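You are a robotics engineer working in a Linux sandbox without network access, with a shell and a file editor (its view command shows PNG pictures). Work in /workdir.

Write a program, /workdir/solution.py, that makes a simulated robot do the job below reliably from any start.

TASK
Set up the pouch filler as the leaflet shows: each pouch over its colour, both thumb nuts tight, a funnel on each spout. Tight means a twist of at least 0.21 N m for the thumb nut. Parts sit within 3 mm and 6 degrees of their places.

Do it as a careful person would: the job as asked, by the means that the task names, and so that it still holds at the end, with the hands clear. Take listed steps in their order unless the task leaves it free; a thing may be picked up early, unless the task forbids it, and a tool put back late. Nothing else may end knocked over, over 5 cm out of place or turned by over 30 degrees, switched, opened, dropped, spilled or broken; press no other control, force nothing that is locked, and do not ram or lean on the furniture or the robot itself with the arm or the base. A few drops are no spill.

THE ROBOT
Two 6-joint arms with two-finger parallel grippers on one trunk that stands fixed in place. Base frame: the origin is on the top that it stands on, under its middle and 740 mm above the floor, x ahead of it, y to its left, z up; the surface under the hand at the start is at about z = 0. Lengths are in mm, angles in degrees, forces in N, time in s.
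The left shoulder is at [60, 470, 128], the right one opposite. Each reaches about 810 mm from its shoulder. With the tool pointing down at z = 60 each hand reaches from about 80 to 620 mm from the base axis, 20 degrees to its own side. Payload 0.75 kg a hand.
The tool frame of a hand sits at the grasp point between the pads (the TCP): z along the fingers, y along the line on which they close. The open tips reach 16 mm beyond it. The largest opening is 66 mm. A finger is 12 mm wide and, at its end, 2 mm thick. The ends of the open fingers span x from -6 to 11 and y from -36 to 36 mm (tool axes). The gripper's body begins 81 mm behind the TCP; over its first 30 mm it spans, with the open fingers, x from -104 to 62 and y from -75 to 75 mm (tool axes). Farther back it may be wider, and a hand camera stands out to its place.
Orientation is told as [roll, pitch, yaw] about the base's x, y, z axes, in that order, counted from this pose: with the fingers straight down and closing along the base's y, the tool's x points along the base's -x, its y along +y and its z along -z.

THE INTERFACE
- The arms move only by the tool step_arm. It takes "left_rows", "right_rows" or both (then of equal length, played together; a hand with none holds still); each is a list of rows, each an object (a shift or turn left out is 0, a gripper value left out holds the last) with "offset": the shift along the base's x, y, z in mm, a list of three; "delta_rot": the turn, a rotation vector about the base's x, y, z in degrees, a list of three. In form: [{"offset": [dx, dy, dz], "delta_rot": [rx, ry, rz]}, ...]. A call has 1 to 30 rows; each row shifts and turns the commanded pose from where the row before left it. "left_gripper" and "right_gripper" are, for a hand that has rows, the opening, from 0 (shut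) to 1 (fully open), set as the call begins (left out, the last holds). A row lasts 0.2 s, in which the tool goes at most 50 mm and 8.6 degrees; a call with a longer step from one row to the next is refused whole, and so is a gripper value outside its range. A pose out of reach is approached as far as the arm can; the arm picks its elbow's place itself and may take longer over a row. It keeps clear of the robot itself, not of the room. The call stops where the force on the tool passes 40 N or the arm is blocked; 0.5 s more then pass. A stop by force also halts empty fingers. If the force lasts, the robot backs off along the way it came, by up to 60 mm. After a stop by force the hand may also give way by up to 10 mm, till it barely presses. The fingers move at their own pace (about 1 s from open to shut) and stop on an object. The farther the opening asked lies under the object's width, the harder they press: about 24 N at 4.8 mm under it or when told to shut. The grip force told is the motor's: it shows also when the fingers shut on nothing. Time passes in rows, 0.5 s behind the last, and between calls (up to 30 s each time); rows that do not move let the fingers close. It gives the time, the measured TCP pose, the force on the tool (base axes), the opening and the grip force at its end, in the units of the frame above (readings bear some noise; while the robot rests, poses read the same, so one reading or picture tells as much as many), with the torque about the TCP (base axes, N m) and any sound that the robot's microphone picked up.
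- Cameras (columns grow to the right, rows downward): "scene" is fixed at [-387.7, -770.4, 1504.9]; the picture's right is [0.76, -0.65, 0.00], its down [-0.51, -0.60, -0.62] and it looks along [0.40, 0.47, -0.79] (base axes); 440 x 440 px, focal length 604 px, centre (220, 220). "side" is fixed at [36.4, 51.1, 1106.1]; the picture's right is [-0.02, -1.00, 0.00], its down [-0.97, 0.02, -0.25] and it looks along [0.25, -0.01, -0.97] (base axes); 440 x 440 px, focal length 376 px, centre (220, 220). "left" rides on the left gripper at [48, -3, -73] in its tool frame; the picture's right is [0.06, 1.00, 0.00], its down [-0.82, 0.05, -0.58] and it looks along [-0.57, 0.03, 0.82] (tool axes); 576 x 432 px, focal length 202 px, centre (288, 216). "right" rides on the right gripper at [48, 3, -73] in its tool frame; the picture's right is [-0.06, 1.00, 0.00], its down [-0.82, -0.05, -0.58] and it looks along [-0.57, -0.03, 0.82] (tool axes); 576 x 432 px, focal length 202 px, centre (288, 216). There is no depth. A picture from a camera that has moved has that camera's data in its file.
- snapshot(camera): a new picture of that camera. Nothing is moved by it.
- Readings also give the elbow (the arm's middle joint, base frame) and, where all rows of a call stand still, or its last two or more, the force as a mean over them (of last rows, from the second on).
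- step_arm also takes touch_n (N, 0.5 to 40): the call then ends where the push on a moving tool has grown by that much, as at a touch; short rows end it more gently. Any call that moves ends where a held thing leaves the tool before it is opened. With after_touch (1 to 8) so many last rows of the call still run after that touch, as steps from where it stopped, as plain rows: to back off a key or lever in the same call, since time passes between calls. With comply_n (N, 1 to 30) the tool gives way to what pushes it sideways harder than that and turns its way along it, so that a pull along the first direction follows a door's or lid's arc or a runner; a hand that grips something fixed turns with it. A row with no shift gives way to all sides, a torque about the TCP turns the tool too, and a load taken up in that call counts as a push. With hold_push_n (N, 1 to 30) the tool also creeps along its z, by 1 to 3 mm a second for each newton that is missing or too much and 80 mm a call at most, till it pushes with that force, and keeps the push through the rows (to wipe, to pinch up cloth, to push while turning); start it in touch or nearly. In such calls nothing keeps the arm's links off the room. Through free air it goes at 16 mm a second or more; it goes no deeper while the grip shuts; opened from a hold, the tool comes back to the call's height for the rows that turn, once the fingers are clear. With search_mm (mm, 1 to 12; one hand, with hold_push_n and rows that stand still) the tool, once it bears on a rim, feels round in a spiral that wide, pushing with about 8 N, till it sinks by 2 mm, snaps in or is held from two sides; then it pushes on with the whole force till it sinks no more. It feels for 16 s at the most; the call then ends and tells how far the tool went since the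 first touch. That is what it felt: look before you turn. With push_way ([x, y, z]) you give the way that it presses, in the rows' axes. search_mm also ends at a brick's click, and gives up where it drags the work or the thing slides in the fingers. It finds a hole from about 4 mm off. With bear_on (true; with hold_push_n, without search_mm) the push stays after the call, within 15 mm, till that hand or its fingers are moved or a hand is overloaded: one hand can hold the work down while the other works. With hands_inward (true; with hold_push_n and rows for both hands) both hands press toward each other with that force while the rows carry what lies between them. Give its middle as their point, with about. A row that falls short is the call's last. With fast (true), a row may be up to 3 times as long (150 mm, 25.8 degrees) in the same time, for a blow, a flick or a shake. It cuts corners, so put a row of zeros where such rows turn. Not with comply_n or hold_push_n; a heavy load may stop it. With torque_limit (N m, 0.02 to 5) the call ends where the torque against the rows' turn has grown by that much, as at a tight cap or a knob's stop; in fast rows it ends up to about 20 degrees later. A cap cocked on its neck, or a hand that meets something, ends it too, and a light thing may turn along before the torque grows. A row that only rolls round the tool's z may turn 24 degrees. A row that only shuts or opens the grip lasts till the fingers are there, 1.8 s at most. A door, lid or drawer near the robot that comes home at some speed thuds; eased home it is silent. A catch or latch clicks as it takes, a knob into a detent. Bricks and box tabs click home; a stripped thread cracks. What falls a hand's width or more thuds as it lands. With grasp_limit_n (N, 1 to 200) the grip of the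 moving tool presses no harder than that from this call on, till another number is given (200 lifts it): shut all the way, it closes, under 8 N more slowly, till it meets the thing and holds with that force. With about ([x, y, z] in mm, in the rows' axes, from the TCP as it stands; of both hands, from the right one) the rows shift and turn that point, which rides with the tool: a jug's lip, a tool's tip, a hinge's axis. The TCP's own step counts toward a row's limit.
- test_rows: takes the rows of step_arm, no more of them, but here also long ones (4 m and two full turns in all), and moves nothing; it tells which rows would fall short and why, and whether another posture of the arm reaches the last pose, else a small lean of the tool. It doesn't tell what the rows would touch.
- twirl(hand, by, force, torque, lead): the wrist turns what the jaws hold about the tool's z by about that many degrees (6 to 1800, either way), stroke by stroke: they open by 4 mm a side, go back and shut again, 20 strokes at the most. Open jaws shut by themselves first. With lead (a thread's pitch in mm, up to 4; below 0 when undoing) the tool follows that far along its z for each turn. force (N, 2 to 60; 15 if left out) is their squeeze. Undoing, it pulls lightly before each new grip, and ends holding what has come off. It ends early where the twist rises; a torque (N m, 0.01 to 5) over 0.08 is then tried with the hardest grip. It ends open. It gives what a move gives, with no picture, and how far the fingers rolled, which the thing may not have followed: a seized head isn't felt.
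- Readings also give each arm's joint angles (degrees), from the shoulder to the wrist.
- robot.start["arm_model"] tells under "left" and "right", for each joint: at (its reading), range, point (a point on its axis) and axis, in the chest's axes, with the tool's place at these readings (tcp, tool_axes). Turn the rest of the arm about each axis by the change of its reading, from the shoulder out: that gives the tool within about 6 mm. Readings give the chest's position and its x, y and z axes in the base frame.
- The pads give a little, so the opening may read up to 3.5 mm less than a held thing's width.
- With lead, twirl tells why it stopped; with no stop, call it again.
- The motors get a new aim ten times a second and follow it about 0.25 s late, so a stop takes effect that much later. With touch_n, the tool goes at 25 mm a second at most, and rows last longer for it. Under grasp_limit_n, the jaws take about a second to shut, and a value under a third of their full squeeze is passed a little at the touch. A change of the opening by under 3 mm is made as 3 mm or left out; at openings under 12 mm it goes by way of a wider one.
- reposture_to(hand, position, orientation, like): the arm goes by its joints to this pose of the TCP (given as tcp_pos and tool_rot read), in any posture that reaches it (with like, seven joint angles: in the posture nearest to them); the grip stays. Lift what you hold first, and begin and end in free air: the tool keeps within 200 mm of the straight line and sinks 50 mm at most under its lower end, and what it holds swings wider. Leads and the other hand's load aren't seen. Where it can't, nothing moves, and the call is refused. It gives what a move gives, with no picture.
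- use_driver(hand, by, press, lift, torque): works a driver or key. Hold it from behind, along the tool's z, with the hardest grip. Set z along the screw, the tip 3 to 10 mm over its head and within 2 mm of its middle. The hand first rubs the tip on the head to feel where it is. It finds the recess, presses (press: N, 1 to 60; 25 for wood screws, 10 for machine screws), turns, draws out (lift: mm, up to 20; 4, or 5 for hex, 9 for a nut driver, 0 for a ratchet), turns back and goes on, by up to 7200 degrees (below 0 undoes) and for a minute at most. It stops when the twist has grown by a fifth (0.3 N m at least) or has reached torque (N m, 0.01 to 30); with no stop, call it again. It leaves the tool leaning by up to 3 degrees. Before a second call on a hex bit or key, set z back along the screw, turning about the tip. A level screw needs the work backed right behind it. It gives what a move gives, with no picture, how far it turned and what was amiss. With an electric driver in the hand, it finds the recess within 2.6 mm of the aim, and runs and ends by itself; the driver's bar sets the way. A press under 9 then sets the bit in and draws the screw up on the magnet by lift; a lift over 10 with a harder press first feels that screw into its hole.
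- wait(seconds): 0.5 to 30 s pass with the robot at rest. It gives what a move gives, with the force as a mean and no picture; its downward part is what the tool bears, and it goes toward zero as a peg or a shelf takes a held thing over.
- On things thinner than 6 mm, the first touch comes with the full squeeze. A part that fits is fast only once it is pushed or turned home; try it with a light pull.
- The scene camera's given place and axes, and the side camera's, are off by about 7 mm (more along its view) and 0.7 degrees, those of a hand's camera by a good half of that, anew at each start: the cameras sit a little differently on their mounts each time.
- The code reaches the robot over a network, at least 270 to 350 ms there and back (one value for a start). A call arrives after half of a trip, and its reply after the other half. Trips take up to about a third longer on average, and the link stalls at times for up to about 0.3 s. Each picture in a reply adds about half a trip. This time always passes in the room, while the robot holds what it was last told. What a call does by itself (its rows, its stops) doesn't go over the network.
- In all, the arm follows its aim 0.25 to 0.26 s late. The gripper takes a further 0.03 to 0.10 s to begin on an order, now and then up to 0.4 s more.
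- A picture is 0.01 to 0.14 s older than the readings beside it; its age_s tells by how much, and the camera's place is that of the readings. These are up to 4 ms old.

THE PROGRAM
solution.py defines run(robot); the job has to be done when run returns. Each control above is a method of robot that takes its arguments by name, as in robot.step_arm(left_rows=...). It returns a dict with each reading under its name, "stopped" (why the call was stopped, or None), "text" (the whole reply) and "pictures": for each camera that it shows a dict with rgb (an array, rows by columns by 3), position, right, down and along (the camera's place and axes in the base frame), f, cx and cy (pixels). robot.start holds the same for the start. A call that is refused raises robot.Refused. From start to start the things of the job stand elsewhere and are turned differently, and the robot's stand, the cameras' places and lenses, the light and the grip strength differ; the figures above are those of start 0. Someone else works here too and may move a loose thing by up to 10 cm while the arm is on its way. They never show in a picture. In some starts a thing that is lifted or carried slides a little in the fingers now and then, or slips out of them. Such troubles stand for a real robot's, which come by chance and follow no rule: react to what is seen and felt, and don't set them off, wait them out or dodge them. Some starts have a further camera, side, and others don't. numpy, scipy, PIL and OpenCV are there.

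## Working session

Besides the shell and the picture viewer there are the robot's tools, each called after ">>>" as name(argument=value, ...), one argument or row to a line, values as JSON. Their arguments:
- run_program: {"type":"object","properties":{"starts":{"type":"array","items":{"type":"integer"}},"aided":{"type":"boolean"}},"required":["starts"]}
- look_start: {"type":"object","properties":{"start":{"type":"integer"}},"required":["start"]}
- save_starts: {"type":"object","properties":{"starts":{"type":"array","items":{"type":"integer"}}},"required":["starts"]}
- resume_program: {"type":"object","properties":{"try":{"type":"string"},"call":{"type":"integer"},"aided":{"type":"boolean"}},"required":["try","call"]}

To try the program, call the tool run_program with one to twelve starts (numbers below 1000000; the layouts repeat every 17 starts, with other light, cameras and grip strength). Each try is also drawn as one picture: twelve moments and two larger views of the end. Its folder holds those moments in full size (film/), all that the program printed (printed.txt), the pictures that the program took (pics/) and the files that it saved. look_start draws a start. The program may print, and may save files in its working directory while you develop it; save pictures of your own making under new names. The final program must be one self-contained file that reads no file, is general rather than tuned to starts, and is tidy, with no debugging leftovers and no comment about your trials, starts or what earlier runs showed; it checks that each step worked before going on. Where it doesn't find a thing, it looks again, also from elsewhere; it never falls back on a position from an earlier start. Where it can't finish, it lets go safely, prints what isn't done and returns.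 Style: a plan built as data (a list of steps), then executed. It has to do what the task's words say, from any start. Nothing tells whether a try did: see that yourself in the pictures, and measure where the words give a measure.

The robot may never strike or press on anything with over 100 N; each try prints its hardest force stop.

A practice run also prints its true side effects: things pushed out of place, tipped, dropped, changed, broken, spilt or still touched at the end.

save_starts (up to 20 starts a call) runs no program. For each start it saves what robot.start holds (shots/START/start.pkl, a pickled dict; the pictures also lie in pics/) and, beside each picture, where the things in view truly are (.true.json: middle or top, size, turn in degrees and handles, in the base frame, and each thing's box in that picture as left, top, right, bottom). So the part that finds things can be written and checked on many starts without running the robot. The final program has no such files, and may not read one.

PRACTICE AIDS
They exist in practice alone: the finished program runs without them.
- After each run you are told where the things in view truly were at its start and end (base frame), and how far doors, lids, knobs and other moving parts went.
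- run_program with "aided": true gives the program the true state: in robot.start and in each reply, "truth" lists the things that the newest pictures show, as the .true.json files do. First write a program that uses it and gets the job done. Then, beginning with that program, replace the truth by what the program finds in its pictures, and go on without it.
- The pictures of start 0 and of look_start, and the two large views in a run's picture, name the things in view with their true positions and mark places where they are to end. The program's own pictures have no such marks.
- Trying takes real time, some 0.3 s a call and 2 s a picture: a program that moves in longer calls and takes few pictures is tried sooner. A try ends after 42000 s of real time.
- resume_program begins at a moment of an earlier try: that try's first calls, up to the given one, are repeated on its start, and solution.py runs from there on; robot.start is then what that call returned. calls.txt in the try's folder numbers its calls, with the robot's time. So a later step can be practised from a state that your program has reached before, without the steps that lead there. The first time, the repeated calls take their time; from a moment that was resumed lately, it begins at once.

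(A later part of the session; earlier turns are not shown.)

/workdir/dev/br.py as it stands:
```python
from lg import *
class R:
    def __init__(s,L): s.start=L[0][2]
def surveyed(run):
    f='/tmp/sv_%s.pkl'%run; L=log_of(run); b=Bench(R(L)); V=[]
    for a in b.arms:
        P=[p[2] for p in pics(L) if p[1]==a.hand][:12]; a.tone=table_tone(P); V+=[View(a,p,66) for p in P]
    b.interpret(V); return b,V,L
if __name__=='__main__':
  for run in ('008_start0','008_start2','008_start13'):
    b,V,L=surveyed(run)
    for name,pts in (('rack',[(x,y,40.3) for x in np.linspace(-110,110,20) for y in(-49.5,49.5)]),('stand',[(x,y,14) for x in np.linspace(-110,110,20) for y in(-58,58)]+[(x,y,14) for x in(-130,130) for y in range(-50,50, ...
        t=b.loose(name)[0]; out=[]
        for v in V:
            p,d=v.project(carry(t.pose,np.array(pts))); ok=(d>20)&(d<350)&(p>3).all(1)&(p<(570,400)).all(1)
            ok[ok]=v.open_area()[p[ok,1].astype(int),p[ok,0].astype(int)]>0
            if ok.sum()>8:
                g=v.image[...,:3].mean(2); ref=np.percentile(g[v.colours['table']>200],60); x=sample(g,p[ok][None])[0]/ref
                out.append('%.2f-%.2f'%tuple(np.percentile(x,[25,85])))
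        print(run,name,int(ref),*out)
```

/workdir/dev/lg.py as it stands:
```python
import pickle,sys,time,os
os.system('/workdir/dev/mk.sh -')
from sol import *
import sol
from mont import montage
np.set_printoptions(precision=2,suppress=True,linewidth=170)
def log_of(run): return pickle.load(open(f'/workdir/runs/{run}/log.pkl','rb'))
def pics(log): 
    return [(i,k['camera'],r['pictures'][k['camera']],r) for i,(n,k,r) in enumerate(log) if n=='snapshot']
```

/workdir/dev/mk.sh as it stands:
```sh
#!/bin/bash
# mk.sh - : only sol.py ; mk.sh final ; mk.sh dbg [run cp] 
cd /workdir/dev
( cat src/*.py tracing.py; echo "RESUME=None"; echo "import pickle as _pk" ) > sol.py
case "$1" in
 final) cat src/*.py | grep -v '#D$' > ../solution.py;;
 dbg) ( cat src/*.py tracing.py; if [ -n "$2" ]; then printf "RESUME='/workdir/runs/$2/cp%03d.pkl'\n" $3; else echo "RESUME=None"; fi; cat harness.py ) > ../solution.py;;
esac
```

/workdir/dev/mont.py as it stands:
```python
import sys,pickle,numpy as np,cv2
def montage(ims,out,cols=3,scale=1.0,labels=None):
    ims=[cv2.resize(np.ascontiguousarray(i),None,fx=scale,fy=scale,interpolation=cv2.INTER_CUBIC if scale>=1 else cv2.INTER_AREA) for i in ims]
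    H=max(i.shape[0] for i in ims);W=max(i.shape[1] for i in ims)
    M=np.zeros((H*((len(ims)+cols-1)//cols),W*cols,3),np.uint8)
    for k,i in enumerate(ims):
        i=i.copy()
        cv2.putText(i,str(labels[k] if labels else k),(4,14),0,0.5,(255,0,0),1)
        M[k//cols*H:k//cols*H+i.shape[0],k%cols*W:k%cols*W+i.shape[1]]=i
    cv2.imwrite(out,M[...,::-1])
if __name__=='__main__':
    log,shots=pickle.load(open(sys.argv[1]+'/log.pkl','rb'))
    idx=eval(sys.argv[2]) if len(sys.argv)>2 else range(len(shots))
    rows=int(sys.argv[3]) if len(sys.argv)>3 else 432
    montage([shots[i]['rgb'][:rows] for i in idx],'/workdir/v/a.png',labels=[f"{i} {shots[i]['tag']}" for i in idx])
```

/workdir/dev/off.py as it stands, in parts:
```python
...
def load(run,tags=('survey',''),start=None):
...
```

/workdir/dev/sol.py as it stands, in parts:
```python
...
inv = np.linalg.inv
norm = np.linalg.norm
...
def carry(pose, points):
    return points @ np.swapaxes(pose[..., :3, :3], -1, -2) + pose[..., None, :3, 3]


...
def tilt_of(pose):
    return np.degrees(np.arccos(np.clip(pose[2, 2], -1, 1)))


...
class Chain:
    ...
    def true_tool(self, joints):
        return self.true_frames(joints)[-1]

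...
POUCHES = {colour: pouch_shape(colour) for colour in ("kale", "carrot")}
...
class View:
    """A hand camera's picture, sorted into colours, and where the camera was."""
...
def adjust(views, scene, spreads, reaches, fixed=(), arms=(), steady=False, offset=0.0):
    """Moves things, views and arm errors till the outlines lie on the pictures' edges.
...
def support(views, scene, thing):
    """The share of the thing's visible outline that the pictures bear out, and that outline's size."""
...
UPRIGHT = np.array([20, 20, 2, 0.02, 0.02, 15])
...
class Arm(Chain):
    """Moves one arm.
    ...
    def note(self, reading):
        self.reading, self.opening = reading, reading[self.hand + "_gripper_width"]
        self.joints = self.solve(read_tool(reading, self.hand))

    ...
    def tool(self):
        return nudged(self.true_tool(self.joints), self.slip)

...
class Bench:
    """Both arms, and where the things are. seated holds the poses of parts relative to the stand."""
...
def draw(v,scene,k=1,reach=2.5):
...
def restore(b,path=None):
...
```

```bash
cd /workdir/dev; cat > inhand.py <<'E'
from lg import *
run=sys.argv[1]; name=sys.argv[2]; L=log_of(run); prev=None
import pickle,glob
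D=pickle.load(open(sorted(glob.glob(f'/workdir/runs/{run}/cp*.pkl'))[0],'rb'))
class R: start=L[0][2]
A={h:Arm(R,h) for h in('left','right')}
for d in D['arms']: A[d['hand']].error=d['error']
for i,(n,k,r) in enumerate(L):
    if n!='step_arm' or not isinstance(r,dict): continue
    h='left' if 'left_rows' in k else 'right'; a=A[h]; a.note(r); T=a.true_tool(a.joints)
    c=[t for t in r.get('truth') or [] if name in t['name'] and norm(t['centre']-T[:3,3])<90]
    if not c or a.opening>float(sys.argv[3]): prev=None; continue
    t=min(c,key=lambda t:norm(t['centre']-T[:3,3])); hy=np.degrees(np.arctan2(T[1,1],T[0,1]))
    if prev is None: print('--')
    prev=1
    print(i,h[0],'w%.1f'%a.opening,'rel',carry(inv(T),np.array([t['centre']])+np.r_[D['gauge']])[0].round(1),'yaw-closing %.1f'%((t['yaw']-hy+90)%180-90),'yaw',t['yaw'],'tilt',t['tilt'],'lean %.0f'%(180-tilt_of(T)),t['centre'])
E
python3 inhand.py 014_start0 pouch 30
```

```text
--
130 l w16.6 rel [ 4.8 -0.5 17.5] yaw-closing -0.2 yaw -96.0 tilt 0 lean 0 [294.0, 376.0, 20.0]
131 l w16.6 rel [ 4.8 -0.5 17.5] yaw-closing -0.2 yaw -96.0 tilt 0 lean 0 [294.0, 376.0, 20.0]
132 l w16.6 rel [ 4.5 -0.2 17.7] yaw-closing -0.2 yaw -96.0 tilt 0 lean 0 [292.0, 377.0, 35.0]
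133 l w16.6 rel [ 4.4 -0.4 17.7] yaw-closing -0.4 yaw -96.0 tilt 1 lean 0 [295.0, 376.0, 74.0]
135 l w16.6 rel [ 3.  -0.3 18.1] yaw-closing 0.6 yaw -100.0 tilt 8 lean 9 [292.0, 364.0, 226.0]
136 l w16.6 rel [ 3.1 -0.1 17. ] yaw-closing 0.3 yaw -111.0 tilt 17 lean 17 [310.0, 69.0, 269.0]
137 l w16.6 rel [ 4.1  0.5 16.8] yaw-closing 0.0 yaw -89.0 tilt 1 lean 1 [371.0, 50.0, 77.0]
138 l w16.6 rel [ 4.   0.1 16.9] yaw-closing 0.0 yaw -89.0 tilt 1 lean 1 [370.0, 50.0, 77.0]
139 l w16.6 rel [ 3.9  0.4 17.4] yaw-closing 0.6 yaw -88.0 tilt 0 lean 1 [371.0, 49.0, 78.0]
141 l w16.6 rel [ 4.1  0.3 17.4] yaw-closing 0.0 yaw -89.0 tilt 1 lean 1 [370.0, 49.0, 51.0]
142 l w16.6 rel [ 4.3  0.5 17.2] yaw-closing -0.1 yaw -89.0 tilt 1 lean 0 [369.0, 49.0, 50.0]
144 l w16.6 rel [ 4.  -0.2 16.9] yaw-closing -0.2 yaw -89.0 tilt 0 lean 0 [369.0, 48.0, 39.0]
145 l w16.6 rel [ 4.4  0.1 17.4] yaw-closing 0.2 yaw -89.0 tilt 0 lean 0 [369.0, 50.0, 35.0]
146 l w16.6 rel [ 4.   0.3 16.9] yaw-closing -0.3 yaw -89.0 tilt 0 lean 0 [369.0, 50.0, 40.0]
147 l w16.6 rel [ 5.   0.9 17.9] yaw-closing 0.1 yaw -89.0 tilt 0 lean 0 [370.0, 49.0, 39.0]
148 l w16.6 rel [ 4.7  0.1 17.1] yaw-closing 0.5 yaw -88.0 tilt 0 lean 0 [369.0, 49.0, 38.0]
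149 l w16.6 rel [ 4.2 -0.  17.2] yaw-closing -0.3 yaw -89.0 tilt 1 lean 0 [368.0, 50.0, 33.0]
150 l w16.6 rel [ 4.9 -0.3 17.5] yaw-closing 0.1 yaw -89.0 tilt 0 lean 1 [368.0, 48.0, 31.0]
151 l w16.8 rel [ 4.7  0.4 16.9] yaw-closing -0.0 yaw -89.0 tilt 0 lean 0 [369.0, 48.0, 28.0]
152 l w16.6 rel [ 4.7  0.4 16.9] yaw-closing -0.0 yaw -89.0 tilt 0 lean 0 [369.0, 48.0, 28.0]
--
169 l w12.6 rel [12.6 -0.1 55.7] yaw-closing 9.1 yaw 14.0 tilt 0 lean 10 [120.0, 64.0, 60.0]
170 l w11.1 rel [12.7 -0.1 55.6] yaw-closing 9.1 yaw 14.0 tilt 0 lean 10 [120.0, 64.0, 60.0]
171 l w11.1 rel [12.5 -0.2 56. ] yaw-closing 10.2 yaw 15.0 tilt 1 lean 9 [120.0, 65.0, 74.0]
172 l w11.1 rel [12.6 -0.5 55.5] yaw-closing 9.8 yaw 15.0 tilt 1 lean 10 [120.0, 64.0, 116.0]
174 l w11.1 rel [12.7  0.  56.4] yaw-closing 9.4 yaw 11.0 tilt 3 lean 8 [133.0, 85.0, 117.0]
175 l w11.1 rel [11.7  0.8 56.2] yaw-closing 10.4 yaw 177.0 tilt 5 lean 10 [346.0, 123.0, 184.0]
176 l w11.1 rel [11.   0.8 56.3] yaw-closing 10.1 yaw -179.0 tilt 0 lean 8 [367.0, 129.0, 146.0]
177 l w11.1 rel [11.1  0.6 56.3] yaw-closing 10.1 yaw -179.0 tilt 0 lean 9 [367.0, 132.0, 145.0]
179 l w11.1 rel [11.6  0.4 56.6] yaw-closing 9.9 yaw -179.0 tilt 1 lean 8 [366.0, 132.0, 122.0]
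181 l w11.1 rel [11.6  0.7 56.5] yaw-closing 10.0 yaw -179.0 tilt 1 lean 8 [367.0, 131.0, 116.0]
182 l w11.1 rel [10.9  1.  56.3] yaw-closing 10.3 yaw -179.0 tilt 1 lean 9 [365.0, 133.0, 113.0]
183 l w11.1 rel [11.7  1.4 56. ] yaw-closing 9.9 yaw -179.0 tilt 0 lean 9 [364.0, 132.0, 113.0]
184 l w11.1 rel [10.8  0.9 56.2] yaw-closing 10.0 yaw -179.0 tilt 1 lean 9 [366.0, 132.0, 115.0]
185 l w11.1 rel [11.1  1.1 56.5] yaw-closing 9.9 yaw -179.0 tilt 1 lean 9 [366.0, 133.0, 115.0]
186 l w11.1 rel [11.   1.  56.4] yaw-closing 10.0 yaw -179.0 tilt 1 lean 9 [366.0, 133.0, 108.0]
187 l w11.1 rel [11.2  1.  56.2] yaw-closing 10.7 yaw -178.0 tilt 0 lean 8 [365.0, 133.0, 103.0]
188 l w11.1 rel [11.   1.  56.2] yaw-closing 9.9 yaw -179.0 tilt 1 lean 9 [366.0, 133.0, 96.0]
189 l w11.1 rel [11.7  1.4 56.1] yaw-closing 10.1 yaw -179.0 tilt 1 lean 9 [365.0, 132.0, 84.0]
190 l w11.1 rel [11.5  1.4 56.9] yaw-closing 10.1 yaw -179.0 tilt 1 lean 9 [365.0, 132.0, 82.0]
191 l w11.1 rel [11.4  1.  56.2] yaw-closing 10.3 yaw -179.0 tilt 0 lean 9 [366.0, 132.0, 72.0]
192 l w11.1 rel [11.7  1.3 56.2] yaw-closing 11.2 yaw -178.0 tilt 0 lean 9 [366.0, 132.0, 74.0]
193 l w27.1 rel [10.   2.4 58.7] yaw-closing 11.2 yaw -178.0 tilt 0 lean 9 [366.0, 133.0, 72.0]
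194 l w27.1 rel [11.   1.8 63.8] yaw-closing 11.2 yaw -178.0 tilt 0 lean 9 [366.0, 133.0, 72.0]
195 l w27.1 rel [12.7  2.8 78.2] yaw-closing 11.4 yaw -178.0 tilt 0 lean 9 [366.0, 133.0, 72.0]
--
211 r w12.6 rel [33.6 -0.7 49.3] yaw-closing 14.8 yaw -85.0 tilt 0 lean 40 [455.0, -312.0, 60.0]
212 r w11.3 rel [33.7 -0.6 49.3] yaw-closing 14.6 yaw -85.0 tilt 0 lean 40 [455.0, -312.0, 60.0]
213 r w11.1 rel [33.7  0.5 48.6] yaw-closing 14.7 yaw -85.0 tilt 0 lean 40 [453.0, -312.0, 73.0]
214 r w11.1 rel [33.4  0.2 49.1] yaw-closing 14.1 yaw -86.0 tilt 0 lean 40 [455.0, -312.0, 115.0]
216 r w11.1 rel [33.4  0.5 49.3] yaw-closing 14.7 yaw -82.0 tilt 2 lean 38 [462.0, -269.0, 248.0]
217 r w11.1 rel [31.5 -0.7 49.6] yaw-closing 14.9 yaw -5.0 tilt 4 lean 39 [335.0, 20.0, 249.0]
218 r w11.1 rel [31.9 -1.4 49.2] yaw-closing 14.5 yaw -1.0 tilt 0 lean 40 [369.0, 76.0, 145.0]
219 r w11.1 rel [31.3 -1.  49.9] yaw-closing 14.1 yaw -1.0 tilt 1 lean 41 [370.0, 78.0, 146.0]
221 r w11.1 rel [31.8 -1.6 49.2] yaw-closing 14.4 yaw -1.0 tilt 1 lean 40 [367.0, 74.0, 121.0]
222 r w11.1 rel [32.  -0.8 49.8] yaw-closing 14.7 yaw -1.0 tilt 1 lean 40 [367.0, 74.0, 122.0]
224 r w11.1 rel [31.4 -1.3 50.2] yaw-closing 14.2 yaw 0.0 tilt 1 lean 41 [369.0, 74.0, 113.0]
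225 r w11.1 rel [31.2 -1.4 50.1] yaw-closing 14.6 yaw 1.0 tilt 1 lean 41 [368.0, 75.0, 115.0]
226 r w11.1 rel [31.9 -1.6 49.6] yaw-closing 14.8 yaw 1.0 tilt 2 lean 42 [369.0, 75.0, 118.0]
227 r w11.1 rel [31.3 -1.5 49.5] yaw-closing 14.8 yaw 1.0 tilt 2 lean 42 [369.0, 76.0, 118.0]
228 r w11.1 rel [31.9 -1.4 49.5] yaw-closing 14.9 yaw 1.0 tilt 2 lean 42 [369.0, 75.0, 117.0]
229 r w11.1 rel [31.5 -1.  49.7] yaw-closing 14.9 yaw 1.0 tilt 1 lean 41 [368.0, 74.0, 109.0]
230 r w11.1 rel [31.9 -1.  50.3] yaw-closing 15.0 yaw 1.0 tilt 1 lean 41 [369.0, 75.0, 102.0]
231 r w11.1 rel [31.8 -1.  49.7] yaw-closing 15.0 yaw 1.0 tilt 1 lean 41 [368.0, 75.0, 93.0]
232 r w11.1 rel [31.6 -1.5 49.7] yaw-closing 14.6 yaw 1.0 tilt 1 lean 41 [368.0, 75.0, 88.0]
233 r w11.1 rel [32.3 -1.5 49.7] yaw-closing 14.1 yaw 0.0 tilt 1 lean 41 [369.0, 74.0, 79.0]
234 r w11.1 rel [31.7 -1.7 49.4] yaw-closing 14.0 yaw 0.0 tilt 1 lean 41 [369.0, 74.0, 72.0]
235 r w11.1 rel [31.2 -1.  49.8] yaw-closing 14.2 yaw 0.0 tilt 2 lean 41 [368.0, 74.0, 72.0]
236 r w27.1 rel [30.5 -1.8 51. ] yaw-closing 15.0 yaw 1.0 tilt 0 lean 41 [368.0, 76.0, 72.0]
237 r w27.1 rel [32.  -1.1 54. ] yaw-closing 15.2 yaw 1.0 tilt 0 lean 40 [368.0, 76.0, 72.0]
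238 r w27.1 rel [41.9 -2.1 64.3] yaw-closing 14.8 yaw 1.0 tilt 0 lean 40 [368.0, 76.0, 72.0]
--
251 r w13.0 rel [19.3  0.4 53.6] yaw-closing 10.2 yaw -176.0 tilt 0 lean 20 [336.0, -225.0, 60.0]
252 r w11.5 rel [19.8  0.3 53.5] yaw-closing 9.3 yaw -177.0 tilt 0 lean 20 [336.0, -225.0, 60.0]
253 r w10.9 rel [19.2 -0.1 54.6] yaw-closing 9.2 yaw -177.0 tilt 1 lean 20 [336.0, -225.0, 74.0]
254 r w10.9 rel [18.7  0.6 54. ] yaw-closing 9.5 yaw -177.0 tilt 1 lean 20 [336.0, -225.0, 116.0]
256 r w10.9 rel [19.1  0.  53.3] yaw-closing 9.3 yaw 167.0 tilt 4 lean 23 [417.0, -169.0, 240.0]
257 r w10.9 rel [19.2 -1.4 53.8] yaw-closing 9.2 yaw -163.0 tilt 10 lean 27 [358.0, -14.0, 256.0]
258 r w10.9 rel [18.7 -1.1 53.7] yaw-closing 9.2 yaw -179.0 tilt 0 lean 19 [373.0, 19.0, 145.0]
259 r w10.9 rel [18.7 -1.6 53.6] yaw-closing 10.0 yaw -178.0 tilt 0 lean 19 [372.0, 20.0, 143.0]
260 r w10.9 rel [19.2 -1.1 53.5] yaw-closing 9.9 yaw -178.0 tilt 1 lean 20 [372.0, 19.0, 151.0]
262 r w10.9 rel [19.6 -1.4 53.8] yaw-closing 10.0 yaw -175.0 tilt 6 lean 16 [374.0, 15.0, 124.0]
264 r w10.9 rel [18.6 -1.1 53. ] yaw-closing 9.9 yaw -175.0 tilt 6 lean 15 [372.0, 16.0, 113.0]
265 r w10.9 rel [19.1 -1.6 53.9] yaw-closing 9.9 yaw -175.0 tilt 6 lean 16 [372.0, 16.0, 116.0]
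266 r w10.9 rel [18.8 -1.9 53.4] yaw-closing 10.0 yaw -175.0 tilt 6 lean 16 [374.0, 17.0, 120.0]
267 r w10.9 rel [18.5 -1.4 53.4] yaw-closing 9.6 yaw -175.0 tilt 6 lean 16 [375.0, 17.0, 119.0]
268 r w10.9 rel [19.  -1.  53.2] yaw-closing 9.8 yaw -175.0 tilt 5 lean 16 [372.0, 18.0, 117.0]
269 r w10.9 rel [18.9 -1.3 53.1] yaw-closing 9.8 yaw -175.0 tilt 6 lean 15 [374.0, 16.0, 108.0]
270 r w10.9 rel [18.2 -1.4 54. ] yaw-closing 9.8 yaw -175.0 tilt 6 lean 15 [374.0, 17.0, 105.0]
271 r w10.9 rel [17.5 -0.7 54.3] yaw-closing 11.1 yaw -174.0 tilt 4 lean 15 [373.0, 18.0, 96.0]
272 r w10.9 rel [16.  -0.8 53.9] yaw-closing 11.2 yaw -174.0 tilt 4 lean 16 [373.0, 20.0, 91.0]
273 r w10.9 rel [16.9 -0.8 54.4] yaw-closing 10.6 yaw -174.0 tilt 4 lean 16 [372.0, 19.0, 81.0]
274 r w10.9 rel [16.2 -0.7 54.5] yaw-closing 10.9 yaw -174.0 tilt 3 lean 16 [372.0, 21.0, 78.0]
275 r w10.9 rel [16.6 -1.2 53.9] yaw-closing 10.9 yaw -174.0 tilt 3 lean 16 [372.0, 20.0, 81.0]
276 r w27.1 rel [20.1 -1.2 64.4] yaw-closing 12.9 yaw -172.0 tilt 0 lean 16 [373.0, 19.0, 72.0]
277 r w27.1 rel [23.   0.7 70.8] yaw-closing 12.8 yaw -172.0 tilt 0 lean 16 [372.0, 19.0, 72.0]
278 r w27.1 rel [23.3  0.9 80.5] yaw-closing 13.4 yaw -172.0 tilt 0 lean 15 [372.0, 19.0, 72.0]
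--
290 r w13.0 rel [12.5  0.6 58.1] yaw-closing 10.7 yaw 144.0 tilt 0 lean 10 [150.0, -306.0, 60.0]
291 r w11.5 rel [12.6  0.6 58. ] yaw-closing 9.7 yaw 143.0 tilt 0 lean 10 [150.0, -306.0, 60.0]
292 r w10.9 rel [12.2  2.1 59. ] yaw-closing 9.7 yaw 143.0 tilt 1 lean 10 [149.0, -306.0, 76.0]
293 r w10.9 rel [11.8  1.9 58.6] yaw-closing 10.3 yaw 144.0 tilt 1 lean 10 [150.0, -304.0, 114.0]
295 r w10.9 rel [14.1  0.  59.5] yaw-closing 13.5 yaw -160.0 tilt 7 lean 17 [359.0, -73.0, 255.0]
296 r w10.9 rel [14.7 -0.2 59. ] yaw-closing 13.1 yaw -176.0 tilt 3 lean 9 [374.0, -39.0, 149.0]
297 r w10.9 rel [14.5 -0.4 58.7] yaw-closing 13.5 yaw -176.0 tilt 4 lean 9 [373.0, -41.0, 142.0]
298 r w10.9 rel [14.5  0.3 59.2] yaw-closing 13.2 yaw -176.0 tilt 4 lean 9 [373.0, -40.0, 144.0]
300 r w10.9 rel [13.9  0.  58.6] yaw-closing 12.8 yaw 179.0 tilt 1 lean 12 [368.0, -39.0, 120.0]
301 r w10.9 rel [13.6 -0.2 58.8] yaw-closing 12.8 yaw 179.0 tilt 1 lean 13 [370.0, -37.0, 123.0]
303 r w10.9 rel [14.   0.2 58.9] yaw-closing 12.9 yaw 179.0 tilt 1 lean 13 [370.0, -37.0, 113.0]
304 r w10.9 rel [14.4 -0.5 58.9] yaw-closing 12.9 yaw 179.0 tilt 1 lean 12 [370.0, -38.0, 112.0]
305 r w10.9 rel [14.1 -0.2 58.6] yaw-closing 12.8 yaw 179.0 tilt 1 lean 12 [371.0, -36.0, 114.0]
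306 r w10.9 rel [14.1  0.1 59.1] yaw-closing 13.3 yaw 179.0 tilt 1 lean 12 [372.0, -36.0, 113.0]
307 r w10.9 rel [14.1  0.1 58.2] yaw-closing 12.9 yaw 179.0 tilt 1 lean 13 [370.0, -36.0, 112.0]
308 r w10.9 rel [13.8 -0.5 58.4] yaw-closing 12.8 yaw 179.0 tilt 1 lean 13 [371.0, -37.0, 111.0]
309 r w10.9 rel [13.8  0.1 58.7] yaw-closing 13.3 yaw 179.0 tilt 1 lean 13 [371.0, -37.0, 100.0]
310 r w10.9 rel [14.4 -0.3 58.4] yaw-closing 13.0 yaw 179.0 tilt 1 lean 13 [370.0, -37.0, 96.0]
311 r w10.9 rel [14.5  0.1 58.4] yaw-closing 13.6 yaw 180.0 tilt 1 lean 13 [370.0, -36.0, 87.0]
312 r w10.9 rel [14.1 -0.1 58.7] yaw-closing 13.2 yaw 179.0 tilt 1 lean 13 [371.0, -38.0, 75.0]
313 r w10.9 rel [14.6 -0.7 58.8] yaw-closing 13.1 yaw 179.0 tilt 1 lean 13 [372.0, -38.0, 73.0]
314 r w10.9 rel [14.7 -0.7 59.1] yaw-closing 13.0 yaw 179.0 tilt 1 lean 13 [372.0, -38.0, 76.0]
315 r w27.1 rel [17.1  2.5 62.8] yaw-closing 14.0 yaw 180.0 tilt 0 lean 13 [369.0, -38.0, 72.0]
316 r w27.1 rel [16.6  2.6 67.2] yaw-closing 14.0 yaw 180.0 tilt 0 lean 12 [369.0, -38.0, 72.0]
317 r w27.1 rel [22.4  2.4 83.8] yaw-closing 14.0 yaw 180.0 tilt 0 lean 13 [369.0, -38.0, 72.0]
```

```bash
cd /workdir/dev; cat sq.py | head -30; cat > sq2.py <<'E'
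from lg import *
import pickle,glob
run='014_start0'; L=log_of(run)
class R: start=L[0][2]
ims=[]
for n,cp in ((173,157),(215,197),(255,240),(294,280)):
    b=Bench(R); restore(b,f'/workdir/runs/{run}/cp{cp}.pkl')
    h=L[n][1]['camera']; a=[x for x in b.arms if x.hand==h][0]
    # standing pose from the look before the grasp
    m=max(i for i in range(n) if L[i][0]=='snapshot'); v0=View(a,L[m][2]['pictures'][h],L[m-1][2][h+'_gripper_width'])
    t=min([t for t in b.scene if t.name in POUCHES],key=lambda t:norm(t.pose[:2,3]-v0.tool[:2,3]))
    adjust([v0],b.scene,{t:UPRIGHT},(6,4,2.5,2),steady=True)
    a.note(L[n-3][2]); t.pose=inv(a.true_tool(a.joints))@t.pose; t.bearer=a; w=L[n-1][2][h+'_gripper_width']
    t.squash=(w+3.9)/19.2
    v=View(a,L[n][2]['pictures'][h],w); print(n,support([v],b.scene,t),t.squash)
    ims.append(draw(v,[t],3)[90:900,400:1330])
montage(ims,'/workdir/v/a.png',2,0.8)
E
python3 sq2.py
```

```text
from br import *
exec(open('tracing.py').read())
ims=[]
for run,n in (('012_start0',101),('012_start0',142),('013_start0',106)):
    b,V,L=surveyed(run); r=L[n][2]; h=L[n][1]['camera']; a=[x for x in b.arms if x.hand==h][0]; w=L[n-1][2][h+'_gripper_width']
    v=View(a,r['pictures'][h],w); t=min([x for x in r['truth'] if 'kale' in x['name']],key=lambda x:norm(x['centre']-v.tool[:3,3]))
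    T=shift(-5,-2,0)@shift(*t['centre'])@spin(Z,t['yaw'])@shift(z=-59.5); res=[]
    for s in np.arange(.5,1.01,.05):
        k=Thing('kale',POUCHES['kale'],inv(v.tool)@T,a); k.squash=s
        sh,sz=refit([v],[],k,IN_HAND,good=.95,tries=4); P=v.tool@k.pose; res.append((sh,k))
        print(run,n,w,'%.2f'%s,'%.2f'%sh,gap(T,P),t['tilt'],carry(inv(k.pose),PAD[None])[0])
    ims.append(draw(v,[max(res,key=lambda x:x[0])[1]],2)[:600,200:960])
montage(ims,'../v/a.png',3,.75)
173 (np.float64(0.5295627928575424), np.float64(67.18970732697414)) 0.78125
215 (np.float64(0.4411764705882353), np.float64(67.0)) 0.78125
255 (np.float64(0.5514711678757332), np.float64(61.08755150187015)) 0.7708333333333334
294 (np.float64(0.38575609183017956), np.float64(63.72837398719157)) 0.7708333333333334
```

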